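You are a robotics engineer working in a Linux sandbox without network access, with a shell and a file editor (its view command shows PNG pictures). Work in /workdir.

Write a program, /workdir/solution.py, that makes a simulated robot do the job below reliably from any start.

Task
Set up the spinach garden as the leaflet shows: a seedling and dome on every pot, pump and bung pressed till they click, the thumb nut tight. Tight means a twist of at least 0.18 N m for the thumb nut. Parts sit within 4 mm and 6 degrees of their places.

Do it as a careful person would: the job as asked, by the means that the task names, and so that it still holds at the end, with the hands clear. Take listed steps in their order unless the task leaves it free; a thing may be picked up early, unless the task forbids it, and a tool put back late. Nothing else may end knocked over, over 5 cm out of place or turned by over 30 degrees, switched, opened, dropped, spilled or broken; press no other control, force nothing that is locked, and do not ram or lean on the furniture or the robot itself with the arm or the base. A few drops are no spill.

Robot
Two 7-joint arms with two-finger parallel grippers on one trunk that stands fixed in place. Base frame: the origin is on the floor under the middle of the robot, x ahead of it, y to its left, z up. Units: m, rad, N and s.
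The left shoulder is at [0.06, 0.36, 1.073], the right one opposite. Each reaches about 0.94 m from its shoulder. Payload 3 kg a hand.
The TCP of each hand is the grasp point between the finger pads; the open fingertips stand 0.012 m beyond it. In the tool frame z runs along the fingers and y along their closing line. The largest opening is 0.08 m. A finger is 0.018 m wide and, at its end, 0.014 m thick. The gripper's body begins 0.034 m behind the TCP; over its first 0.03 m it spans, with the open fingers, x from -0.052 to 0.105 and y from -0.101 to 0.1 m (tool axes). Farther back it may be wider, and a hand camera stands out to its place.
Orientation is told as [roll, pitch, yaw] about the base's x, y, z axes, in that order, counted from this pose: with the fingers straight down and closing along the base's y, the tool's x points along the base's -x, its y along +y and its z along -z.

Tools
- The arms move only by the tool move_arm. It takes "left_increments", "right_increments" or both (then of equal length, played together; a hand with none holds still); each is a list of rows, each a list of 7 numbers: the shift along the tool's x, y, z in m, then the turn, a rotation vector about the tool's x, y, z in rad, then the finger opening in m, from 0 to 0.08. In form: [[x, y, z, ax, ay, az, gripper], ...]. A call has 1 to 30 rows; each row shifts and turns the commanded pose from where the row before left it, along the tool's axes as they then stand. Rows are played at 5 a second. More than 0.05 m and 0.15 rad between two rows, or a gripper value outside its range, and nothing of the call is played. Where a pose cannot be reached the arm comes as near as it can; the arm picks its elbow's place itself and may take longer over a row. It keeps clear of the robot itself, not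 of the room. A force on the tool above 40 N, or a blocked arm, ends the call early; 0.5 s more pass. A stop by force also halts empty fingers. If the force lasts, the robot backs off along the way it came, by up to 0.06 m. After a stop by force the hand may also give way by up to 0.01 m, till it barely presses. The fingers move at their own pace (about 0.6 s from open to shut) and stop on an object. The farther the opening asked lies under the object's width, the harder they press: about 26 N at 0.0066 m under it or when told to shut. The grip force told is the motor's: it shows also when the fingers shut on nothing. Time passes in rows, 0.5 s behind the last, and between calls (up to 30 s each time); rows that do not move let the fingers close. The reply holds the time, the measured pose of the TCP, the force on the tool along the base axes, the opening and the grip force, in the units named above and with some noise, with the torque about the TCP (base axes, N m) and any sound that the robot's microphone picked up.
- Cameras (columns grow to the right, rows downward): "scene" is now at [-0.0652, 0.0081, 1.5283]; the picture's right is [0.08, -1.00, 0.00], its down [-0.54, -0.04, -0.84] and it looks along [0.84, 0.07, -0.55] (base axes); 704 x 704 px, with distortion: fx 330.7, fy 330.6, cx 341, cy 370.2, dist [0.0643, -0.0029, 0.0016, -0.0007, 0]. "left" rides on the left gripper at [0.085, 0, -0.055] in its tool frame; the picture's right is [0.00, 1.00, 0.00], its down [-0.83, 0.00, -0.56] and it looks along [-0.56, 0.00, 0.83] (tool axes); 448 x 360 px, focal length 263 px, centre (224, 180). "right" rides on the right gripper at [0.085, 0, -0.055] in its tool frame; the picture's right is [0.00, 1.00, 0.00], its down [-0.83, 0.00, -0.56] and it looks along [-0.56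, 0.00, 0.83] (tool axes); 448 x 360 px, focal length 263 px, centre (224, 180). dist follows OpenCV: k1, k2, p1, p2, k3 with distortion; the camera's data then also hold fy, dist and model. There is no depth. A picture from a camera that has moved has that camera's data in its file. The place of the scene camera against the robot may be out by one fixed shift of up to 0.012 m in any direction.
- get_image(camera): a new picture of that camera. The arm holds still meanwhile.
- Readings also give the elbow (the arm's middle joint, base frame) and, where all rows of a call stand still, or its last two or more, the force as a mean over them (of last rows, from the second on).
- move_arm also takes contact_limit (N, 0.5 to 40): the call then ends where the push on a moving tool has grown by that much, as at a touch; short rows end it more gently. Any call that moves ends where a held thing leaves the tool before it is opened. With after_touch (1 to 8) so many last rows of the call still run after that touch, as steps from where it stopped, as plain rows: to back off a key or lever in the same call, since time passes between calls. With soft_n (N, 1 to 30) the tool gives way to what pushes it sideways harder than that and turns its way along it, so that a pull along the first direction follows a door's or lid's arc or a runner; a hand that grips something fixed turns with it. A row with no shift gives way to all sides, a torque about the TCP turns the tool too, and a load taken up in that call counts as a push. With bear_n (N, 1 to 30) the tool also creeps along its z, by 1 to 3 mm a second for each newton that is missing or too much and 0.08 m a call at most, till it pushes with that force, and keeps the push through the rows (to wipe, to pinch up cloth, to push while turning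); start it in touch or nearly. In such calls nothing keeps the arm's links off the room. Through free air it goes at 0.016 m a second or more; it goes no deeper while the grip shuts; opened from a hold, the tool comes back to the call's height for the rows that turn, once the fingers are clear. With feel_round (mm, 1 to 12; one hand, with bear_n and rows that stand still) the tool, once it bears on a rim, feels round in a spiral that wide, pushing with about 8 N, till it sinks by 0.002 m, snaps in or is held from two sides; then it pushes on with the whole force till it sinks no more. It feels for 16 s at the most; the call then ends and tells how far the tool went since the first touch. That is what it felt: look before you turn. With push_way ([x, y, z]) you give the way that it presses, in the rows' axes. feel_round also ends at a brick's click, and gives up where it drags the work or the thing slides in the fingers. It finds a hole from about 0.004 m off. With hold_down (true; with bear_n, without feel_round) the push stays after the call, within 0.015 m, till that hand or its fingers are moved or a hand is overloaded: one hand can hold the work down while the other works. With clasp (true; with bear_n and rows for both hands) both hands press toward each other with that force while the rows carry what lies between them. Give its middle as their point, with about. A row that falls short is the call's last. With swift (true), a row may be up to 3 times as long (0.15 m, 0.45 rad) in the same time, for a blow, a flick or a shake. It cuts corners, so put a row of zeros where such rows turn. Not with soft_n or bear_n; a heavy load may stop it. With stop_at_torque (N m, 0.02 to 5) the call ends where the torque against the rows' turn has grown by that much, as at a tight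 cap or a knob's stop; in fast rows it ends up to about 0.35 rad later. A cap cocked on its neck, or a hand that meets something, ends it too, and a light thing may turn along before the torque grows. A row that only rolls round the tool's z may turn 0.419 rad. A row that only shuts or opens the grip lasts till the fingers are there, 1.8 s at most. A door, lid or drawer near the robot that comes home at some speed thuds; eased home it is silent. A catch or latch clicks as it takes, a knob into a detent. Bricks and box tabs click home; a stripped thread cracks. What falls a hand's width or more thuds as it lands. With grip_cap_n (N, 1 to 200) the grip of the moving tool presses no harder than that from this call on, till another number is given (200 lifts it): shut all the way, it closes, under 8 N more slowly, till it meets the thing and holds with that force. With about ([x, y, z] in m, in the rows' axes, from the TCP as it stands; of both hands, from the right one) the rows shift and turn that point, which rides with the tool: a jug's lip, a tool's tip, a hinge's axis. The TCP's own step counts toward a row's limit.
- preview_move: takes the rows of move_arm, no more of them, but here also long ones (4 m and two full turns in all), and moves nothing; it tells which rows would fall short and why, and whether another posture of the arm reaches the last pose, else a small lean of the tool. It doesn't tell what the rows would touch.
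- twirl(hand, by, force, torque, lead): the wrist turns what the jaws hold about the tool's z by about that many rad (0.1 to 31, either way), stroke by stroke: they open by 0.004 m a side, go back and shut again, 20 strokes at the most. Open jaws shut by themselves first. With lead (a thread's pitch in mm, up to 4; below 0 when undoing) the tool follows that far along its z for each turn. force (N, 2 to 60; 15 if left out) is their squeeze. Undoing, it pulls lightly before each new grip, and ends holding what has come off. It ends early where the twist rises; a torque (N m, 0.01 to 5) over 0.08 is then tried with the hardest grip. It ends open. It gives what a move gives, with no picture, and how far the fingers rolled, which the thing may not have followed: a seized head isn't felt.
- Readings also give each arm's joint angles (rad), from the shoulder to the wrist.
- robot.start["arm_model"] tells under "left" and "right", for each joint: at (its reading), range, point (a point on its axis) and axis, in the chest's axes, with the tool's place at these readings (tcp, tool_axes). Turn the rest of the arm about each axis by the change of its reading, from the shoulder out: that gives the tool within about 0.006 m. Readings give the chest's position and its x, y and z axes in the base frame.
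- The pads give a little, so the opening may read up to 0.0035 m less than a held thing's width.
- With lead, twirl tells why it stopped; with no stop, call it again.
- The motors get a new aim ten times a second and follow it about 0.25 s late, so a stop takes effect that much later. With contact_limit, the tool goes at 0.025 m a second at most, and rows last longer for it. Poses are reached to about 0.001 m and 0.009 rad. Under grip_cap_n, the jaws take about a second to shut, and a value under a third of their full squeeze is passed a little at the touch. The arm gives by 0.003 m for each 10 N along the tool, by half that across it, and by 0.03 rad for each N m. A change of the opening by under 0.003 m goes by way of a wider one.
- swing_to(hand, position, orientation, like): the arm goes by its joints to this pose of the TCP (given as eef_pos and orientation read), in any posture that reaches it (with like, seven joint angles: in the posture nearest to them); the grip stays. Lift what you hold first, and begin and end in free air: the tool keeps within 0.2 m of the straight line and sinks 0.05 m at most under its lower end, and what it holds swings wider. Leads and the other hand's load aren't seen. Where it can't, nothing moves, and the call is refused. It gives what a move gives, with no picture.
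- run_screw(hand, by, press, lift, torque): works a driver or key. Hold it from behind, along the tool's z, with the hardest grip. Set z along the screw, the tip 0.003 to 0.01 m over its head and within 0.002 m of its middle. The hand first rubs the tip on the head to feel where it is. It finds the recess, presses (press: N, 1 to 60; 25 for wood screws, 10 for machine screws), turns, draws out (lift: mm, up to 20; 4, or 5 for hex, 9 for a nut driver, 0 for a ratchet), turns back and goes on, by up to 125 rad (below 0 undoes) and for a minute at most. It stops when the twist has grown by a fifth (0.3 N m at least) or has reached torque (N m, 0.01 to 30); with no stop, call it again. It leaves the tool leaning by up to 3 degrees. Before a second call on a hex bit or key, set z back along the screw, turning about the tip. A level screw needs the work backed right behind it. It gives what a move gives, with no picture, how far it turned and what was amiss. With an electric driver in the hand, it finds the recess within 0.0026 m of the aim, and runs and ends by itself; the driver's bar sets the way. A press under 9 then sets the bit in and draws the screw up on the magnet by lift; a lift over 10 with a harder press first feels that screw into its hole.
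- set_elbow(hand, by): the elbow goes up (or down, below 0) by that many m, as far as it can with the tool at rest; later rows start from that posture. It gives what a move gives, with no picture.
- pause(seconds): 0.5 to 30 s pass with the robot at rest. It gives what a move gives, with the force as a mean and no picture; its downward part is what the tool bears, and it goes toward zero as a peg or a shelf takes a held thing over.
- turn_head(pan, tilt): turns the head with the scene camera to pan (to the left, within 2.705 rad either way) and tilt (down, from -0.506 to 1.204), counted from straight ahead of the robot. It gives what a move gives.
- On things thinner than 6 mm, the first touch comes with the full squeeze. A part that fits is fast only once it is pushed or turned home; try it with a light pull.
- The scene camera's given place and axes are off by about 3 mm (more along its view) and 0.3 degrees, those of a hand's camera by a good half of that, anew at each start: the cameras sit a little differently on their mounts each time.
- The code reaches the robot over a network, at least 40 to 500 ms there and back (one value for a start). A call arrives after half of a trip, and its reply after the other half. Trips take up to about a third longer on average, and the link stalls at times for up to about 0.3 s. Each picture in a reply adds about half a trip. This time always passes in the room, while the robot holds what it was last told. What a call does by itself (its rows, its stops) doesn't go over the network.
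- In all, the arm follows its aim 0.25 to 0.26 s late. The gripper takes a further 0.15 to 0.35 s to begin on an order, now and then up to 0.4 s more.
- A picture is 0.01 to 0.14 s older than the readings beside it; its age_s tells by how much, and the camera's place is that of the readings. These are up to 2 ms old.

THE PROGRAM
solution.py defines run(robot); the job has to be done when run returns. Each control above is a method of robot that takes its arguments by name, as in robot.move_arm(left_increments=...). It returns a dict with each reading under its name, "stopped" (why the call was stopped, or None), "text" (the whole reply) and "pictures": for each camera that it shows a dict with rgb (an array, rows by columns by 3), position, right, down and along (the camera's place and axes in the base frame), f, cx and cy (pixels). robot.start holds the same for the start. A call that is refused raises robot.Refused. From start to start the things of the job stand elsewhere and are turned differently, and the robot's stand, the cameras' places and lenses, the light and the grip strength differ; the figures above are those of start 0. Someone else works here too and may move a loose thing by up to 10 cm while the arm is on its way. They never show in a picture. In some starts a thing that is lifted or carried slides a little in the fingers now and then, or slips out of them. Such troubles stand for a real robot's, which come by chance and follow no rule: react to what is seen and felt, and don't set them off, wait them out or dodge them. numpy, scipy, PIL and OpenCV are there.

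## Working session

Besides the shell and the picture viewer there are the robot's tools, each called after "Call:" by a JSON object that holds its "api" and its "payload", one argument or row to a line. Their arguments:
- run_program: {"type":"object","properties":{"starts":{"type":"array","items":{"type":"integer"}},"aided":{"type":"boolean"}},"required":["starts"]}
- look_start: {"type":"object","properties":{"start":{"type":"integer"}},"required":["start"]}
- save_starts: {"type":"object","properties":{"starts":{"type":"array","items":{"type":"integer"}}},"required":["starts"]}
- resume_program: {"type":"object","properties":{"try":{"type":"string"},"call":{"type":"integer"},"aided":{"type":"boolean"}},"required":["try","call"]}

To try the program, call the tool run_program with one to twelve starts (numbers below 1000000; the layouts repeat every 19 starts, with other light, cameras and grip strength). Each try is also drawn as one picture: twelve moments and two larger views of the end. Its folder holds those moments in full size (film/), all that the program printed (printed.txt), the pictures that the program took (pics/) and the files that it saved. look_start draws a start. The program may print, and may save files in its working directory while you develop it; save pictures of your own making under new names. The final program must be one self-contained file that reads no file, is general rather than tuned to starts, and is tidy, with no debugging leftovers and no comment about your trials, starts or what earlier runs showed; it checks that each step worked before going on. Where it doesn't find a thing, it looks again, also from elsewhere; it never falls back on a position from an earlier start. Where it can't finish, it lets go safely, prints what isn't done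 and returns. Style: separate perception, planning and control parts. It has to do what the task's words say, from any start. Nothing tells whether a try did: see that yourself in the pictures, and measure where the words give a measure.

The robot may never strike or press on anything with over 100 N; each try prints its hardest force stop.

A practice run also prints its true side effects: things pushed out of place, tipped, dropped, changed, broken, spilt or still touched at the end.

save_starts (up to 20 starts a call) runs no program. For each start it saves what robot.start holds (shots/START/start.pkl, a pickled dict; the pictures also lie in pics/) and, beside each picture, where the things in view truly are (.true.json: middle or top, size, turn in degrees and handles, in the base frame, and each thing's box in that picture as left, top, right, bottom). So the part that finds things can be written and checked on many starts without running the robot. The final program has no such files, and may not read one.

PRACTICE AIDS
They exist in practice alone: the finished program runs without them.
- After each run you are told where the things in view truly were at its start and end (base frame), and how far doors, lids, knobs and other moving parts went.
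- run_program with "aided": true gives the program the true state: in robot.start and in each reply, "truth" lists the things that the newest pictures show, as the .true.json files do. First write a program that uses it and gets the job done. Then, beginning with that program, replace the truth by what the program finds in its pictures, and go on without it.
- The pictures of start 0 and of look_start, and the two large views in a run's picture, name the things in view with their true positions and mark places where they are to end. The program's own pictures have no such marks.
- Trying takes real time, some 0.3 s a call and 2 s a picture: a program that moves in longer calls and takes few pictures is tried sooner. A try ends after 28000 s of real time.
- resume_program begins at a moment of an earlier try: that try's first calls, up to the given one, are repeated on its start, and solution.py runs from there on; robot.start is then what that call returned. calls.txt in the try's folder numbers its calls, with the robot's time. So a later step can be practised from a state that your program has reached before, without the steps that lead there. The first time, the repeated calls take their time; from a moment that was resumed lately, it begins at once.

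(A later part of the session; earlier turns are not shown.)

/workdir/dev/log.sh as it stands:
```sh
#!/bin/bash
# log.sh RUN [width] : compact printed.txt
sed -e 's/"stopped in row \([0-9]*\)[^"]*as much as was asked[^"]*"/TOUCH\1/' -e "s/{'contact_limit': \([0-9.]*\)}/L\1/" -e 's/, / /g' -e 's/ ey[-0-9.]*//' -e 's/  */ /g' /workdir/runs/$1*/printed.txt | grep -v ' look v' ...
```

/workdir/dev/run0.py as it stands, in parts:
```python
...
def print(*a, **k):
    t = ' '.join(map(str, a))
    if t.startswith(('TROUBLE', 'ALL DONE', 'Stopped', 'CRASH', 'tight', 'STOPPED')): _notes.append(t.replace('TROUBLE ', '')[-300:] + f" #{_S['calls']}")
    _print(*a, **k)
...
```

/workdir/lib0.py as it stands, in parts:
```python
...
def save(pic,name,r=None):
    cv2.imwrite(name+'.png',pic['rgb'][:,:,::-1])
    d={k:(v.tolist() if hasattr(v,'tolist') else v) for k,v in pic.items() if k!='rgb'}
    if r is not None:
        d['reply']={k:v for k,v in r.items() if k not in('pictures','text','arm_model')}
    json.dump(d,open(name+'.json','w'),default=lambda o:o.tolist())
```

```bash
cd /workdir; bash dev/log.sh 043_start5 260 | awk '/^== lamp/{p=1} p' | grep -v '^gap\|^missed' | sed -n '1,45p' | cut -c1-230; echo ...; bash dev/log.sh 043_start5 330 | grep -n '#53[0-9]' | cut -c1-330
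```

```text
== lamp (after call 446)
-- hover #446 [ 0. -0.23 0. ] z 16 w 32.1 part [830.6 344.3 748. ] y0.1 t0.0 [False 0 0]
 #447 t985.7 l 18 p[876.8 343.2 822.4] o[-0.005 -0.22 0.002] F[0.44 0.12 -0.76] M[0.0 0.0 0.01] w79.8/0.0 q[0.1 0.8 -0.0] 
 fit lamp: [830.6 343.2 748. ] y-0.1 t0.0 d[-0. -1.2 0. ] m0.99 v0.63
 #449 t987.7 l 2 p[875.7 342.0 784.7] o[-0.005 -0.22 0.002] F[-0.5 0.1 0.1] M[0.04 -0.06 0.02] w45.4/0.0 q[0.1 0.7 -0.0] 
 #450 t989.6 l 6 L3.0 p[876.0 342.6 762.8] o[-0.005 -0.22 0.002] F[-0.3 0.5 0.0] M[-0.02 -0.01 0.01] w45.4/0.1 q[0.1 0.7 -0.0] 
 #451 t990.5 l 1 p[876.2 342.2 764.3] o[-0.005 -0.22 0.002] F[1.0 -0.7 -0.5] M[0.0 -0.02 -0.01] w45.4/0.0 q[0.1 0.7 -0.0] 
 #452 t992.3 l 1 {'grip_cap_n': 200} p[876.1 342.2 764.1] o[-0.005 -0.218 0.002] F[0.16 0.33 -0.05] M[0.08 0.02 -0.05] w31.9/27.8 q[0.1 0.7 -0.0] 
 fit lamp: [831.2 342. 747.9] y-0.0 t0.3 d[ 0.5 -0.2 -0.4] m0.76 v0.39
 #454 t993.8 l 2 p[876.6 342.7 779.6] o[-0.005 -0.22 0.002] F[0.0 0.2 -2.1] M[-0.01 -0.04 0.0] w31.9/28.1 q[0.1 0.7 -0.0] 
 rest 0.88 50
 #456 t997.6 l 12 p[825.5 76.3 809.5] o[-0.004 -0.222 -0.003] F[-0.63 0.12 0.18] M[0.0 0.01 0.0] w46.0/0.0 q[0.0 0.8 0.4] ['the left forearm leant on something up to 8 N']
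TROUBLE lamp DROPPED at 0.57
 #457 t998.9 l 3 p[824.4 77.6 899.5] o[-0.004 -0.22 -0.003] F[-0.8 0.9 -1.4] M[-0.04 0.0 -0.04] w46.0/0.1 q[0.0 0.9 0.4] 
-- hover #457 [-0. -0.23 0. ] z 16 w 32.1 part [830.6 343.2 748. ] y-0.1 t0.0 [False 0 0]
 #458 t1003.2 l 14 p[877.0 343.1 824.4] o[-0.004 -0.222 -0.003] F[-0.02 -0.05 -0.44] M[-0.01 0.01 0.0] w79.7/0.1 q[0.1 0.8 -0.0] 
 fit lamp: [830.2 343.2 748. ] y-1.1 t0.0 d[-0.3 0. -0. ] m0.11 v0.64
 search r7 0.1s lamp: [824.3 342. 748. ] y0.2 t0.0 d[-6.3 -1.2 0. ] m0.11 v0.61
-- hunt #459
 #460 t1008.6 l 20 p[711.0 117.5 1062.1] o[0.001 -0.002 0.0] F[-0.42 -0.16 -0.26] M[-0.02 0.0 0.02] w79.7/0.1 q[0.0 1.2 0.3] 
 neighbours [] lost []
 search r180 3.2s lamp: [798.9 123.3 746. ] y-3.1 t0.0 d[-29.1 7. -14. ] m0.95 v1.00
 fallen1 lamp: [798.9 123.3 746. ] y-3.1 t0.0 d[ 0. -0. -0.] m0.95 v1.00
 fallen1 lamp: [798.9 123.3 746. ] y-3.1 t0.0 d[ 0. -0. -0.] m0.95 v1.00
 fallen1 lamp: [798.9 123.3 746. ] y-3.1 t0.0 d[-0. 0. -0.] m0.95 v1.00
 fallen1 lamp: [798.9 123.3 746. ] y-3.1 t0.0 d[ 0. 0. -0.] m0.94 v1.00
-- hover #461 [-0.05 -0.25 0. ] z 16 w 32.1 part [798.9 123.3 746. ] y-3.1 t0.0 [False 0 0]
 #462 t1016.5 l 17 p[844.5 122.3 822.1] o[0.002 -0.246 -0.056] F[0.42 -0.15 -0.7] M[0.01 0.0 -0.01] w79.7/0.1 q[-0.0 0.8 0.3] 
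 fit lamp: [797.3 123.9 746. ] y-4.0 t0.0 d[-1.6 0.6 -0. ] m0.75 v0.63
 search r7 0.1s lamp: [797.3 123.9 746. ] y-4.0 t0.0 d[-1.6 0.6 -0. ] m0.74 v0.63
 fallen2 lamp: [797.4 123.8 746. ] y-3.9 t0.0 d[ 0.1 -0.1 -0. ] m0.79 v1.00
 #464 t1018.1 l 2 p[842.5 120.7 784.1] o[0.002 -0.248 -0.064] F[0.5 -0.2 0.4] M[0.01 -0.03 -0.02] w45.9/0.1 q[-0.0 0.7 0.3] 
 #465 t1020.0 l 6 L3.0 p[843.2 120.9 761.4] o[0.002 -0.248 -0.064] F[-0.9 -0.1 -0.4] M[0.02 -0.04 -0.01] w45.9/0.1 q[-0.0 0.7 0.3] 
 #466 t1021.9 l 1 {'grip_cap_n': 200} p[843.5 120.7 761.2] o[0.005 -0.248 -0.071] F[-0.16 -0.02 0.16] M[0.04 -0.01 -0.01] w32.0/27.9 q[-0.0 0.7 0.3] 
 fit lamp: [806.7 126.2 740.8] y-5.8 t3.0 d[ 9.2 2. -5.5] m0.55 v0.44
 #468 t1023.3 l 2 p[843.2 120.9 776.6] o[0.003 -0.248 -0.07] F[-0.4 -0.1 -1.5] M[-0.02 -0.04 0.0] w32.0/27.7 q[-0.0 0.7 0.3] 
 rest 0.84 49
 #470 t1027.6 l 16 p[683.1 13.1 1001.0] o[0.0 -0.25 -0.012] F[-0.54 -0.21 -1.28] M[-0.02 -0.08 -0.02] w32.0/27.3 q[-0.1 0.8 0.6] 
 rest 0.57 49
 slid [-2.5 0. 14.3] 0.3 0.58 0.13
 fit lamp: [637.6 15.5 999.6] y-2.5 t17.0 d[ 2.6 1.6 -0.5] m0.87 v0.37
 #472 t1030.4 l 7 p[682.5 13.1 1001.1] o[0.002 -0.548 -0.01] F[-0.23 -0.15 -0.8] M[-0.02 -0.04 -0.04] w32.0/27.1 q[-0.4 0.4 0.9] 
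 rest 0.95 73
 fit tank with its deck: [622.2 6.4 740. ] y-4.6 t0.0 d[ 4.3 -6.2 0. ] m0.65 v0.63
 search r7 0.1s tank with its deck: [623.3 6.1 740. ] y-5.3 t0.0 d[ 5.5 -6.5 0. ] m0.75 v0.59
...
920: #531 t1095.8 l 1 p[689.6 2.4 984.8] o[-0.002 -0.546 -0.093] F[-0.6 -0.8 -0.5] M[0.04 -0.04 0.02] w32.0/27.1 q[-0.4 0.4 0.8] 
921: #532 t1097.2 l 23 L3.0 p[690.3 2.1 982.7] o[-0.002 -0.548 -0.093] F[-0.6 1.3 0.6] M[-0.04 -0.07 0.0] w32.0/27.2 q[-0.4 0.4 0.8] [TOUCH3]
924: #533 t1098.0 l 1 p[689.6 2.3 984.4] o[0.0 -0.546 -0.094] F[-0.1 -0.7 -1.7] M[0.0 -0.06 -0.01] w32.0/27.3 q[-0.4 0.4 0.8] 
927: #535 t1099.2 l 1 p[689.9 2.4 1005.0] o[0.0 -0.546 -0.094] F[-0.2 -0.2 -1.7] M[-0.04 -0.02 -0.01] w32.0/27.6 q[-0.3 0.4 0.7] 
928:-- set_down #535
929: #536 t1102.9 l 24 p[877.3 104.1 800.9] o[-0.003 -0.546 -0.082] F[0.2 0.4 0.1] M[-0.05 -0.02 0.03] w32.0/26.9 q[-0.1 0.4 0.4] ['the left forearm leant on something up to 20 N' 'stops so far: 1' 'stopped in row 13 (left hand): the arm was blocked (forearm on something outside); the commanded pose is now the measured one']
931: #537 t1104.0 l 2 p[877.3 104.2 820.8] o[-0.003 -0.546 -0.082] F[0.4 0.4 -1.6] M[-0.02 -0.04 -0.05] w32.0/27.5 q[-0.1 0.4 0.4] ['stops so far: 1']
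932:-- set_down #537
933: #538 t1105.3 l 14 p[878.5 102.7 800.0] o[-0.011 -0.546 -0.078] F[-0.5 -0.5 -0.7] M[-0.01 -0.04 0.0] w32.0/27.3 q[-0.1 0.4 0.4] ['the left forearm leant on something up to 42 N' 'stops so far: 2' 'stopped in row 3 (left hand): the arm was blocked (forearm on something outside); the commanded pose is now the measured one']
935: #539 t1106.5 l 2 p[877.5 103.1 817.9] o[-0.007 -0.545 -0.08] F[0.2 -0.1 -1.4] M[-0.01 -0.03 0.05] w32.0/27.4 q[-0.1 0.4 0.4] ['the left forearm leant on something up to 7 N' 'stops so far: 2']
936:-- set_down #539
```

```bash
cd /workdir; cat src/c_perception.py
```

```text
# =============================================================================
# Perception
# =============================================================================

# The hand camera in the tool frame: its axes are the picture's right, down and along.
CAMERA = Pose([0.085, 0, -0.0558], np.array([[0, -0.8269, -0.5624], [1, 0, 0], [0, -0.5624, 0.8269]]))
# Dark outline of one finger pad in the tool frame, with the fingers wide open.
PAD_OUTLINE = MM * np.array([
    (9, 38.66, 9.05), (9, 49.62, 9.03), (9, 49.21, -5.46), (-9, 48.27, -5.77), (-9, 40.39, -5.58), (-9, 40.22, 0.97)])
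WIDE_OPEN = 0.08

# How loosely a fit may move a pose: shifts along, and turns about, x, y and z.
ON_LEVEL = np.array([0.02, 0.02, 1e-6, 1e-6, 1e-6, 0.1])
ANY_WAY = np.array([0.01, 0.01, 0.01, 0.1, 0.1, 0.1])
IN_PADS = np.array([0.004, 0.001, 0.004, 0.02, 0.1, 0.05])
FINGERS_PLAY = np.array([0.0002, 0.0005, 0.0002, 0.005, 0.002, 0.005])
SLIDING = np.array([0.0007, 0.0005, 0.002, 0.005, 0.03, 0.005])
SPINNING = np.array([0.0007, 0.0005, 0.002, 0.005, 0.03, 0.1])
ON_TENON = np.array([0.005, 0.005, 0.0003, 0.03, 0.03, 0.05])
SURE = 0.55     # share of an outline that has to match for a thing to count as seen

COLOURS = {
    "black": lambda r, g, b, level: max(r, g, b) < 0.62 * level,
    "pale": lambda r, g, b, level: r + g + b > 1.7 * level and b > 0.45 * max(r, g),
    "green": lambda r, g, b, level: g > 0.95 * r and g > 1.6 * b,
    "blue": lambda r, g, b, level: b > 1.25 * r,
    "red": lambda r, g, b, level: r > 1.9 * g,
    "brown": lambda r, g, b, level: r > 1.08 * g and g < 0.8 * level,
}


def covered(points, eye, covers):
    """Which points lie behind one of the covers, each a shape and its pose."""
    hidden = np.zeros(len(points), bool)
    sight = unit(points - eye)
    for shape, pose in covers:
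        near = ~hidden & (np.linalg.norm(np.cross(sight, pose @ shape.middle - eye), axis=1) < shape.radius)
        if near.any():
            back = pose.inverse()
            hidden[near] = shape.hides(back @ points[near], back @ eye)
    return hidden


class View:
    """One picture of a hand camera, with the camera's place in the base frame."""

    BINS = 8

    def __init__(self, picture, opening, mount):
        left, _, right = np.linalg.svd(np.array([picture[axis] for axis in ("right", "down", "along")]).T)
        told = Pose(picture["position"], left @ right)
        self.tool = told @ CAMERA.inverse()
        self.camera = told @ mount
        self.focal = float(picture["f"])
        self.centre = np.array([picture["cx"], picture["cy"]]) - 0.5
        self.rgb = np.asarray(picture["rgb"])
        self.image = cv2.GaussianBlur(self.rgb.astype(np.float32), (0, 0), 0.7)
        self.size = np.array(self.image.shape[1::-1])
        self.level = float(np.median(self.image[..., 1]))
        self.clear = self.mask_fingers(opening)
        self.responses = None

    def project(self, points):
        local = (points - self.camera.p) @ self.camera.R
        return local[..., :2] / np.maximum(local[..., 2:], 0.005) * self.focal + self.centre

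    def mask_fingers(self, opening):
        clear = np.zeros(self.image.shape[:2], np.uint8)
        clear[3:-3, 3:-3] = 1
        pad = [(y, z) for y in (-2, 15.5) for z in (-7, 10.5)]
        shank = [(6, -5), (15.5, -5), (18, -35), (32, -35)]
        for side in (-1, 1):
            for section in (pad, shank):
                corners = [(x * MM, side * (opening / 2 + y * MM), z * MM) for x in (-10, 10) for y, z in section]
                pixels = np.round(self.project(self.tool @ corners)).astype(np.int32)
                cv2.fillConvexPoly(clear, cv2.convexHull(pixels), 0)
        return clear

    def shows(self, pixels):
        column, row = np.moveaxis(np.clip(np.round(pixels), 0, self.size - 1).astype(int), -1, 0)
        return self.clear[row, column] > 0

    def edge_pixels(self, points, directions):
        """Pixels of edge points, and the edges' normals in the picture."""
        pixels = self.project(points)
        along = self.project(points + 0.1 * MM * directions) - pixels
        along /= np.linalg.norm(along, axis=1, keepdims=True) + 1e-12
        return pixels, np.c_[-along[:, 1], along[:, 0]]

    def nearest_edges(self, pixels, normals, reach):
        """For each pixel: how far along its normal an edge lies, and how plain it is (0 to 1)."""
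        if len(pixels) == 0:
            return np.zeros(0), np.zeros(0)
        steps = np.arange(-reach - 1, reach + 1.01, 0.5)
        along = np.c_[-normals[:, 1], normals[:, 0]]
        profile = 0
        for side in (-1, 0, 1):
            grid = (pixels[:, None] + normals[:, None] * steps[:, None] + side * along[:, None]).astype(np.float32)
            profile = profile + cv2.remap(self.image, grid[..., 0], grid[..., 1], cv2.INTER_LINEAR,
                                          borderMode=cv2.BORDER_REPLICATE) / 3
        slope = np.linalg.norm(profile[:, 2:] - profile[:, :-2], axis=2)
        steps, inner = steps[1:-1], slope[:, 1:-1]
        peaks = (inner >= slope[:, 2:]) & (inner >= slope[:, :-2])
        merit = np.where(peaks, np.sqrt(inner) * np.exp(-(steps[1:-1] / reach) ** 2), 0)
        rows, best = np.arange(len(pixels)), merit.argmax(1) + 1
        before, peak, after = (slope[rows, best + shift] for shift in (-1, 0, 1))
        offsets = steps[best] + np.clip(0.25 * (before - after) / np.minimum(before - 2 * peak + after, -1e-6), -1, 1)
        contrast = peak / (profile[rows, best + 1].mean(1) + 25)
        return offsets, np.where(merit.max(1) > 0, np.clip((contrast - 0.02) / 0.05, 0, 1), 0)

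    @classmethod
    def bins_of(cls, normals):
        return np.round(np.arctan2(normals[:, 1], normals[:, 0]) * cls.BINS / np.pi).astype(int) % cls.BINS

    def edge_responses(self):
        """For each of some normal directions: how plain an edge runs near each pixel."""
        if self.responses is None:
            gx, gy = (cv2.Sobel(self.image, cv2.CV_32F, *order, scale=1 / 8) for order in ((1, 0), (0, 1)))
            scale = self.image.mean(2) + 25
            angles = np.arange(self.BINS) * np.pi / self.BINS
            slopes = [np.linalg.norm(np.cos(a) * gx + np.sin(a) * gy, axis=2) / scale for a in angles]
            self.responses = []
            for index, slope in enumerate(slopes):
                plain = np.clip((slope - 2 * slopes[index - self.BINS // 2] - 0.01) / 0.06, 0, 1)
                spread = cv2.GaussianBlur(cv2.dilate(plain, np.ones((3, 3))), (0, 0), 1.2)
                self.responses.append(np.where(self.clear, spread, 0.25))
            self.responses = np.array(self.responses, np.float32)
        return self.responses

    def uncovered(self, points, covers):
        """Which points lie in the picture, behind neither the fingers nor one of the covering shapes."""
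        seen = self.shows(self.project(points))
        seen[seen] = ~covered(points[seen], self.camera.p, covers)
        return seen

    def has_colour(self, shape, pose, covers=(), hidden=False):
        """Whether the shape's colour shows where the pose puts it; `hidden` is the answer if that is out of sight."""
        if shape.colour is None:
            return True
        spots = pose @ shape.spots
        pixels = np.round(self.project(spots[self.uncovered(spots, covers)])).astype(int)
        if len(pixels) == 0:
            return hidden
        return bool(COLOURS[shape.colour](*np.median(self.image[pixels[:, 1], pixels[:, 0]], axis=0), self.level))


class Sighting:
    """A fitted pose, the share of its outline that the picture bears out, and the share that is in view.

    Its merit is low as well where only the edges of one direction match, as on any straight thing.
    """

    def __init__(self, pose, match=0.0, in_view=0.0, crosswise=1.0):
        self.pose, self.match, self.in_view = pose, match, in_view
        self.merit = match * min(1.0, 0.4 + in_view) * min(1.0, 0.5 + crosswise)


def merit(sighting):
    return sighting.merit


def robust_step(slopes, offsets, weights, leeway, drift, reach):
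    """Least-squares step that brings model edges onto picture edges, held back by the leeway."""
    step = np.zeros(len(leeway))
    for _ in range(5):
        trust = weights / (1 + ((offsets - slopes @ step) / (0.3 * reach)) ** 2)
        normal = slopes.T @ (slopes * trust[:, None]) + np.diag(leeway ** -2.0)
        step = np.linalg.solve(normal, slopes.T @ (trust * offsets) - drift / leeway ** 2)
    return step


def visible_outline(view, shape, pose, covers=()):
    """Edge points and directions of a shape in the base frame, and the share of them in view."""
    points, directions = shape.outline(pose.inverse() @ view.camera.p)
    points, directions = pose @ points, directions @ pose.R.T
    seen = view.uncovered(points, covers)
    return points[seen], directions[seen], float(seen.mean()) if len(seen) else 0.0


def edge_equations(view, shape, pose, covers, axes, reach):
    """For each edge point in view: how it moves with the pose, how far its edge is, how plain; and the share in view."""
    points, directions, in_view = visible_outline(view, shape, pose, covers)
    if len(points) < 12:
        return np.zeros((0, 6)), np.zeros(0), np.zeros(0), in_view
    pixels, normals = view.edge_pixels(points, directions)
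    motions = [np.tile(axis, (len(points), 1)) for axis in axes.R.T] + [np.cross(axis, points - axes.p) for axis in axes.R.T]
    slopes = np.array([((view.project(points + 1e-6 * m) - pixels) * normals).sum(1) / 1e-6 for m in motions]).T
    if shape.is_round:
        spin = axes.R.T @ pose.R[:, 2]
        slopes[:, 3:] -= np.outer(slopes[:, 3:] @ spin, spin)
    return slopes, *view.nearest_edges(pixels, normals, reach), in_view


def fit(view, shape, pose, leeway=ON_LEVEL, frame=None, covers=(), reaches=(5, 3, 2, 1.5), also=()):
    """Refines a pose on the edges in a view, and `also` in others; `covers` are shapes that may stand in front."""
    frame = frame or Pose(pose.p)
    start, drift = pose, np.zeros(6)
    for reach in reaches:
        *columns, in_view = zip(*[edge_equations(one, shape, pose, covers, frame @ Pose(drift[:3]), reach) for one in (view, *also)])
        slopes, offsets, weights = (np.concatenate(column) for column in columns)
        if len(offsets) == 0:
            return Sighting(pose)
        step = robust_step(slopes, offsets, weights, leeway, drift, reach)
        drift = drift + step
        pose = start.nudged(drift, frame)
    found = np.minimum(2 * weights, 1) * (np.abs(offsets - slopes @ step) < 0.9)
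    lengthwise = np.abs(slopes[:, :3] @ frame.R.T @ pose.R[:, 2]) < 0.15 * np.linalg.norm(slopes[:, :3], axis=1)
    return Sighting(pose, float(found.mean()), max(in_view), float(found[~lengthwise].sum() / max(1, (~lengthwise).sum())))


def fit_fallen(views, shape, pose, covers):
    """A pose refined on some views: in the attitude given, or in another if that fits much better."""
    level = fit(views[0], shape, pose, covers=covers, also=views[1:])
    if len(views) == 1:
        return level
    free = fit(views[0], shape, pose, ANY_WAY, covers=covers, reaches=(8, 5, 3, 2, 2, 1.5), also=views[1:])
    lowest = [(sighting.pose @ shape.hull)[:, 2].min() for sighting in (free, level)]
    sunk = lowest[0] < min(lowest[1], TABLE + TRAY_LEVEL) - 3 * MM
    return free if free.match > level.match + 0.12 and not sunk else level


def outline_scores(view, shape, pose, shifts, covers=()):
    """How well the picture's edges agree with the shape at each of some shifts of its pose."""
    points, directions = shape.outline(pose.inverse() @ view.camera.p)
    points, directions = pose @ points, directions @ pose.R.T
    seen = ~covered(points, view.camera.p, covers)
    points, directions = points[seen], directions[seen]
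    if len(points) == 0:
        return np.zeros(len(shifts))
    stride = max(1, len(points) // 120)
    points, directions = points[::stride], directions[::stride]
    bins = View.bins_of(view.edge_pixels(points, directions)[1])
    local, steps = (np.float32(v @ view.camera.R).T for v in (points - view.camera.p, shifts))
    scale = np.float32(view.focal) / np.maximum(local[2] + steps[2][:, None], np.float32(0.005))
    column, row = (np.clip((local[k] + steps[k][:, None]) * scale + np.float32(view.centre[k] + 0.5),
                           0, int(view.size[k]) - 1).astype(np.int32) for k in (0, 1))
    return view.edge_responses()[bins, row, column].mean(1)


def search(view, shape, guess, radius, turn=0.0, covers=(), ground=None, keep=4):
    """Sightings of a shape within a radius and a turn of a guess, the best first.

    They have the guess's tilt, and its height unless a ground is given for them to rest on.
    """
    pitch = 2.5 * np.linalg.norm(guess @ shape.middle - view.camera.p) / view.focal
    extent = np.abs((shape.hull @ guess.R.T)[:, :2]).max()
    count = int(turn * extent / pitch / 1.5)
    tiles = int(np.ceil(radius / max(0.045 if ground else 0.03, extent)))
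    half = radius / tiles
    offsets = np.linspace(-half, half, 2 * int(np.ceil(half / pitch)) + 1)
    middles = (2 * np.arange(tiles) + 1 - tiles) * half
    level_shifts = np.array([(x, y, 0) for x in offsets for y in offsets])
    hits = []
    for x, y in itertools.product(middles, middles):
        for yaw in np.linspace(-turn, turn, 2 * count + 1) if count else [0.0]:
            pose = Pose(guess.p + (x, y, 0), rotation(z=yaw) @ guess.R)
            shifts = ground.rest(shape, pose, level_shifts) if ground else level_shifts
            scores = outline_scores(view, shape, pose, shifts, () if ground else covers)
            hits += [(scores[i], pose.moved(*shifts[i])) for i in np.argsort(-scores)[:12]]
    marks = shape.hull[:: len(shape.hull) // 8]
    tried, found = [], []
    for _, pose in sorted(hits, key=lambda hit: -hit[0]):
        pixels = view.project(pose @ marks)
        if all(np.linalg.norm(pixels - other, axis=1).max() > 6 for other in tried) and view.has_colour(shape, pose, covers):
            tried.append(pixels)
            found.append(fit(view, shape, pose, covers=covers))
            if len(found) == keep:
                break
    return sorted(found, key=merit, reverse=True)


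def is_vacant(shape, pose, things):
    """Whether no other part of its kind is known to be where a part is seen."""
    return all(np.linalg.norm(pose @ shape.middle - other @ shape.middle) > 20 * MM for kind, other in things if kind is shape)


def lying_tilt(shape):
    return QUARTER - {POT: 0.27, STICK: 0.09}.get(shape, 0)


def attitudes(shape, rare):
    """The ways in which a dropped part may come to rest, each with how far it may be turned: upright or on its
    side, or else the rare ones: propped up on something, or upside down."""
    if shape in (DECK, LAMP):
        slants = [(x, 0) for x in (-0.33, -0.15, 0.15, 0.33)] + [(0, y) for y in (-0.45, -0.2, 0.2, 0.45)]
        return [(rotation(x, y), 0.4) for x, y in slants] if rare else [(rotation(), 0.9)]
    if rare:
        tilts = (0.2, 0.45, 0.9, 1.15, 1.35, 1.8) if shape is POST else (0.45, 1.0, 2.0)
        return [(rotation(y=np.pi), 0)] * (shape in STANDS_ON_ITS_HEAD) + [(rotation(y=tilt), np.pi) for tilt in tilts]
    sides = [rotation(y=lying_tilt(shape))] + [rotation(x=QUARTER)] * (shape is PUMP)
    return [(rotation(), {PUMP: QUARTER, POST: QUARTER / 2}.get(shape, 0))] + [(side, np.pi) for side in sides]


def locate(view, shape, guess, covers=(), plain=0.8):
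    """Sighting of a thing that is where it was thought to be, or very near."""
    found = [fit(view, shape, guess, covers=covers)]
    if found[0].match < plain:
        found += search(view, shape, guess, 0.007, 0.0 if shape.is_round else 0.04, covers)
    return max(found, key=merit)


def locate_astray(view, overviews, shape, guess, covers):
    """Sighting from close by of a part that may have fallen; where it is not plain, the overviews help."""
    guesses = [guess]
    if shape in STANDS_ON_ITS_HEAD and np.sin(guess.tilt) < 0.3:
        guesses.append(guess @ Pose(2 * shape.middle, rotation(y=np.pi)))
    near = max((locate(view, shape, pose, covers) for pose in guesses), key=lambda sighting: sighting.match)
    joint = fit_fallen([view, *overviews], shape, near.pose, covers)
    return near if near.match > joint.match + 0.15 * (near.match < 0.8) or near.match < 0.35 else joint


class Imprint:
    """The edges of a part as the hand camera saw them when it was grasped; they move only if the part slides."""

    def __init__(self, view, shape, grip, covers=()):
        pose = fit(view, shape, view.tool @ grip, IN_PADS, view.tool, covers).pose
        points, directions, _ = visible_outline(view, shape, pose, covers)
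        pixels, normals = view.edge_pixels(points, directions)
        offsets, weights = view.nearest_edges(pixels, normals, 2)
        telling = (weights > 0.7) & (np.abs(normals[:, 1]) > 0.5)
        self.pixels, self.normals = (pixels + offsets[:, None] * normals)[telling], normals[telling]

    def holds(self, view):
        """Whether those edges are still there, give or take the fingers' sideways play."""
        if len(self.pixels) < 4:
            return False
        shares = []
        for play in (0, -1, 1):
            offsets, weights = view.nearest_edges(self.pixels + (play, 0), self.normals, 2)
            shares.append(np.mean((np.abs(offsets) < 1) & (weights > 0.2)))
        print("    rest", round(max(shares), 2), len(self.pixels))  # DEV
        return max(shares) > 0.66


def slid_grip(view, shape, grip, least):
    """The pose in the tool frame of a part that has slid down or swung in the fingers; None if it shows no such change.

    The pump may also have spun about its round nozzle.
    """
    held = view.tool @ grip
    shifts = np.array([(0, 0, -z) for z in np.arange(-3, 35 if shape is POST else 14, 0.6) * MM])
    swings = np.arange(-0.3, 0.301, 0.01 if shape.radius > 0.06 else 0.03)
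    spins, leeway = (np.arange(-0.3, 0.301, 0.06), SPINNING) if shape is PUMP else ([0], SLIDING)
    hits = []
    for swing, spin in itertools.product(swings, spins):
        pose = held.nudged(np.array([0, 0, 0, 0, swing, spin]), view.tool)
        scores = outline_scores(view, shape, pose, shifts)
        hits.append((scores.max(), pose.moved(*shifts[scores.argmax()])))
    hits.sort(key=lambda hit: -hit[0])
    best = max((fit(view, shape, pose, leeway, view.tool, reaches=(3, 2, 1.5)) for _, pose in hits[:6]), key=merit)
    unmoved = fit(view, shape, held, FINGERS_PLAY, view.tool, reaches=(2, 1.5))
    print("    slid", np.round((best.pose.p - held.p) * 1000, 1), round(turn_between(best.pose, held), 3), round(best.merit, 2), round(unmoved.merit, 2))  # DEV
    moved = np.linalg.norm(best.pose.p - held.p) > 2 * MM or turn_between(best.pose, held) > 0.04
    return view.tool.inverse() @ best.pose if moved and best.merit > max(least, unmoved.merit + 0.15) else None


def mount_from_fingers(picture, opening):
    """How a hand camera sits on its mount, from where its wide open finger pads show; None if unclear."""
    edges = [line_samples(*(np.array(ends) + [0, (opening - WIDE_OPEN) / 2, 0]) * [1, side, 1], spacing=0.6 * MM, most=14)
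             for side in (-1, 1) for ends in zip(PAD_OUTLINE, PAD_OUTLINE[1:])]
    view = View(picture, opening, Pose())
    told = view.camera
    points = view.tool @ np.vstack([edge[0][2:-2] for edge in edges])
    directions = np.vstack([edge[1][2:-2] for edge in edges]) @ view.tool.R.T
    normals = view.edge_pixels(points, directions)[1]

    def pixels_at(drift):
        view.camera = told @ Pose(drift[:3], rotation(*drift[3:]))
        return view.project(points)

    def darkness(drift):
        pixels = pixels_at(drift)
        inward = normals * np.sign((points - view.tool.p) @ view.tool.R[:, 1])[:, None]
        sides = [np.clip(pixels + 2 * way * inward, 0, view.size - 1).astype(int) for way in (-1, 1)]
        outer, inner = (view.image[side[:, 1], side[:, 0]].sum(1) + 30 for side in sides)
        return np.minimum(np.log(outer / inner), 0.6).mean()

    across, along = np.arange(-5, 5.1) * MM, np.arange(-7, 7.1) * MM
    drift = max((np.array([x, y, z, 0, 0, 0]) for x in across for y in across for z in along), key=darkness)
    leeway = np.array([0.003, 0.003, 0.003, 0.0005, 0.0005, 0.002])
    for reach in (3, 2, 1.5):
        pixels = pixels_at(drift)
        offsets, weights = view.nearest_edges(pixels, normals, reach)
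        slopes = np.array([((pixels_at(drift + 1e-6 * e) - pixels) * normals).sum(1) / 1e-6 for e in np.eye(6)]).T
        step = robust_step(slopes, offsets, weights, leeway, drift, reach)
        drift = drift + step
    if np.mean((weights > 0.5) & (np.abs(offsets - slopes @ step) < 0.7)) < 0.7:
        return None
    return Pose(drift[:3], rotation(*drift[3:]))
```

```bash
cd /workdir; grep -l "leant" runs/04[0-3]*/printed.txt runs/03[5-9]*/printed.txt; grep -h "leant" runs/04[0-2]*/printed.txt runs/03[5-9]*/printed.txt | sed -e 's/  */ /g' | cut -c1-260 | head -20; cat dev/hooks.py | head -120
```

```text
runs/043_start5/printed.txt

# ============================ DEV HOOKS (never in the final file) ============================
import json as _json, time as _time, pickle as _pickle, traceback as _tb
np.set_printoptions(suppress=True, linewidth=200)
_S = dict(calls=0, views=0, robot=None)
def _fmt(p): return f"{np.round(p.p*1000,1)} y{np.degrees(p.yaw):.1f} t{np.degrees(p.tilt):.1f}"
class _Robot:
    def __init__(s, r): s._r = r; s.start = r.start; s.Refused = r.Refused
    def __getattr__(s, n):
        f = getattr(s._r, n)
        def g(**k):
            r = f(**k); _S['calls'] += 1
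            if 'left the tool' in str(r.get('stopped')): _S['slip'] = 1
            if n == 'get_image':
                if r.get('truth'): _truth(r, 1)
                _S['pic'] = r['pictures'][k['camera']]; _S['cam'] = k['camera']; return r
            h = k.get('hand') or ('left' if 'left_increments' in k else 'right')
            o = {a: (np.round(b, 2).tolist() if a == 'push_way' else b) for a, b in k.items() if 'incr' not in a and a != 'hand'}
            nrows = len(k.get(h + '_increments', []))
            extra = [l for l in r['text'].split('\n') if not l.startswith(('time:', 'left_', 'right_', 'chest', 'head', 'left joints', 'right joints')) and l.strip()]
            print(f"  #{_S['calls']} t{r['time']} {h[0]} {n if n!='move_arm' else nrows} {o or ''} p{np.round(np.array(r[h+'_eef_pos'])*1000,1).tolist()} o{r[h+'_orientation']} F{r.get(h+'_mean force', r[h+'_wrist_force'])} M{r[h+'_moment']} w{r[h+'_gripper_width']*1000:.1f}/{r[h+'_gripper_force']} ey{r[h+'_elbow'][1]:.2f} q{np.round(r[h+'_joint angles'][4:],1).tolist()}", extra or '')
            return r
        return g
_look = Arm.look
def _look2(self):
    v = _look(self); v.tag = f"v{_S['calls']:03d}{self.side[0]}"; v.items = {}
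    d = {k: (x.tolist() if hasattr(x, 'tolist') else x) for k, x in _S['pic'].items() if k != 'rgb'}
    d.update(opening=self.width, mount=[self.mount.p.tolist(), self.mount.R.tolist()], reading=[self.pose.p.tolist(), self.pose.R.tolist()], fits=[])
    v.meta = d
    cv2.imwrite(v.tag + '.png', v.rgb[:, :, ::-1]); _json.dump(d, open(v.tag + '.json', 'w'))
    print(f"  #{_S['calls']} look {v.tag} tool-reading {np.round((v.tool.p-self.pose.p)*1000,2)} {np.round(rotation_vector(v.tool.R@self.pose.R.T)*1000,1)}")
    return v
Arm.look = _look2
def _log(kind, view, shape, guess, s):
    print(f"    {kind} {shape.name}: {_fmt(s.pose)} d{np.round((s.pose.p-guess.p)*1000,1)} m{s.match:.2f} v{s.in_view:.2f}")
    if hasattr(view, 'meta'):
        view.meta['fits'].append([shape.name, s.pose.p.tolist(), s.pose.R.tolist(), s.match, kind, guess.p.tolist(), guess.R.tolist()])
        _json.dump(view.meta, open(view.tag + '.json', 'w'))
_fit, _search = fit, search
def fit(view, shape, pose, *a, **k):
    s = _fit(view, shape, pose, *a, **k)
    if not _S.get('in') and not k.get('also') and not _S.get('quiet'): _log('fit', view, shape, pose, s)
    return s
def search(view, shape, guess, radius, *a, **k):
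    was = _S.get('in'); _S['in'] = True; t = _time.process_time()
    try: S = _search(view, shape, guess, radius, *a, **k)
    finally: _S['in'] = was
    if was or _S.get('quiet'): pass
    elif S: _log(f'search r{radius*1000:.0f} {_time.process_time()-t:.1f}s', view, shape, guess, S[0])
    else: print('    search', shape.name, radius, 'nothing')
    return S
def _truth(r, odd=0):
    t = r.get('truth') or []
    for x in t.get('things', []) if isinstance(t, dict) else t:
        if not odd or x['tilt'] > 3: print('   TRUE', x['name'], x['centre'], x['yaw'], x['tilt'])
def _enc(o):
    if isinstance(o, Pose): return {'P': [o.p.tolist(), o.R.tolist()]}
    if isinstance(o, Step): return {'S': o.name}
    if isinstance(o, Layout): return {'L': _enc(vars(o))}
    if isinstance(o, (list, tuple)): return [_enc(x) for x in o]
    if isinstance(o, dict): return {'D': [[_enc(k), _enc(v)] for k, v in o.items()]}
    if isinstance(o, (np.floating, np.bool_)): return o.item()
    return o
def _dec(o, steps):
    if isinstance(o, list): return [_dec(x, steps) for x in o]
    if isinstance(o, dict):
        if 'P' in o: return Pose(o['P'][0], np.array(o['P'][1]))
        if 'S' in o: return next(s for s in steps if s.name == o['S'])
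        if 'L' in o:
            l = Layout.__new__(Layout); vars(l).update(_dec(o['L'], steps)); return l
        return {_dec(k, steps): _dec(v, steps) for k, v in o['D']}
    return o
def _save(job, name):
    st = {k: _enc(v) for k, v in vars(job).items() if k not in ('robot', 'arms', 'steps', 'imprint', 'overviews', 'failed', 'mistaken', 'grasp', 'lost') and not callable(v)}
    st['arms'] = {h: [_enc(a.mount), a.opening, a.held_width] for h, a in job.arms.items()}; st['calls'] = _S['calls']
    _json.dump(st, open(f"state_{name.replace(' ', '')}.json", 'w')); print(f"== {name} (after call {_S['calls']})")
def _restore(job, st):
    for k, v in st.items():
        if k == 'arms':
            for h, (m, o, w) in v.items(): a = job.arms[h]; a.mount = _dec(m, job.steps); a.opening = o; a.held_width = w
        elif k == 'calls': _S['calls'] = v
        else: setattr(job, k, _dec(v, job.steps))

_ff = fit_fallen
def fit_fallen(views, shape, pose, covers):
    _S['in'] = True
    try: s = _ff(views, shape, pose, covers)
    finally: _S['in'] = False
    if s.merit > .5: _log(f'fallen{len(views)}', views[0], shape, pose, s)
    return s

_sg = slid_grip
def slid_grip(*a):
    _S['quiet'] = True
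    try: return _sg(*a)
    finally: _S['quiet'] = False
_fn = Job.follow_neighbours
def _fn2(job, view, step):
    before = dict(job.layout.loose); _S['quiet'] = True
    try: _fn(job, view, step)
    finally: _S['quiet'] = False
    print('    neighbours', [(s.name, np.round((p.p - before[s].p) * 1000)[:2].tolist()) for s, p in job.layout.loose.items() if p is not before[s]], 'lost', [s.name for s in job.lost])
Job.follow_neighbours = _fn2
def _announce(name):
    f = getattr(Job, name)
    def g(job, *a, **k):
        print(f"-- {name} #{_S['calls']}", *([_fmt(a[0])] if name == 'move_tank' else [np.round(tool_angles(a[1].tool), 2), 'z', round(a[1].point[2] * 1000), 'w', round(a[1].width * 1000, 1), 'part', _fmt(job.layout.loose[a[0]]), awkwardness(a[0].handling.side, a[1].tool, a[1].opening, a[2])] if name == 'hover' else []))
        return f(job, *a, **k)
    setattr(Job, name, g)
for _n in ('hunt', 'move_tank', 'set_down', 'hover'): _announce(_n)
```

```bash
cd /workdir; ls runs/043_start5 | head; ls runs/043_start5/film; grep -n "#45[4-7]\|#53[56] " runs/043_start5/printed.txt | cut -c1-250
```

```text
calls.txt
film
film.png
pics
printed.txt
solution.py
state_bung.json
state_deck.json
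state_dome1.json
state_dome2.json
00_0s.png
01_46s.png
02_82s.png
03_126s.png
04_197s.png
05_277s.png
06_349s.png
07_503s.png
08_695s.png
09_889s.png
10_1042s.png
11_1135s.png
941:  #454 t993.8 l 2  p[876.6, 342.7, 779.6] o[-0.005, -0.22, 0.002] F[0.0, 0.2, -2.1] M[-0.01, -0.04, 0.0] w31.9/28.1 ey0.35 q[0.1, 0.7, -0.0] 
942:  #455 look v455l tool-reading [ 0.23  0.42 -0.11] [ 1.1  0.1 -0.4]
944:  #456 t997.6 l 12  p[825.5, 76.3, 809.5] o[-0.004, -0.222, -0.003] F[-0.63, 0.12, 0.18] M[0.0, 0.01, 0.0] w46.0/0.0 ey0.24 q[0.0, 0.8, 0.4] ['the left forearm leant on something, up to 8 N']
946:  #457 t998.9 l 3  p[824.4, 77.6, 899.5] o[-0.004, -0.22, -0.003] F[-0.8, 0.9, -1.4] M[-0.04, 0.0, -0.04] w46.0/0.1 ey0.24 q[0.0, 0.9, 0.4] 
947:-- hover #457 [-0.   -0.23  0.  ] z 16 w 32.1 part [830.6 343.2 748. ] y-0.1 t0.0 [False, 0, 0]
1093:  #535 t1099.2 l 1  p[689.9, 2.4, 1005.0] o[0.0, -0.546, -0.094] F[-0.2, -0.2, -1.7] M[-0.04, -0.02, -0.01] w32.0/27.6 ey0.24 q[-0.3, 0.4, 0.7] 
1095:  #536 t1102.9 l 24  p[877.3, 104.1, 800.9] o[-0.003, -0.546, -0.082] F[0.2, 0.4, 0.1] M[-0.05, -0.02, 0.03] w32.0/26.9 ey0.25 q[-0.1, 0.4, 0.4] ['the left forearm leant on something, up to 20 N', 'stops so far: 1', 'stopped in row 13 (left hand
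```

```bash
cd /workdir; python3 -c "
from PIL import Image
a=Image.open('runs/043_start5/film/11_1135s.png');b=Image.open('runs/043_start5/film/10_1042s.png');print(a.size)
im=Image.new('RGB',(a.width*2,a.height));im.paste(b,(0,0));im.paste(a,(a.width,0));im.save('tmp/a.png')"
```

```text
(640, 400)
```

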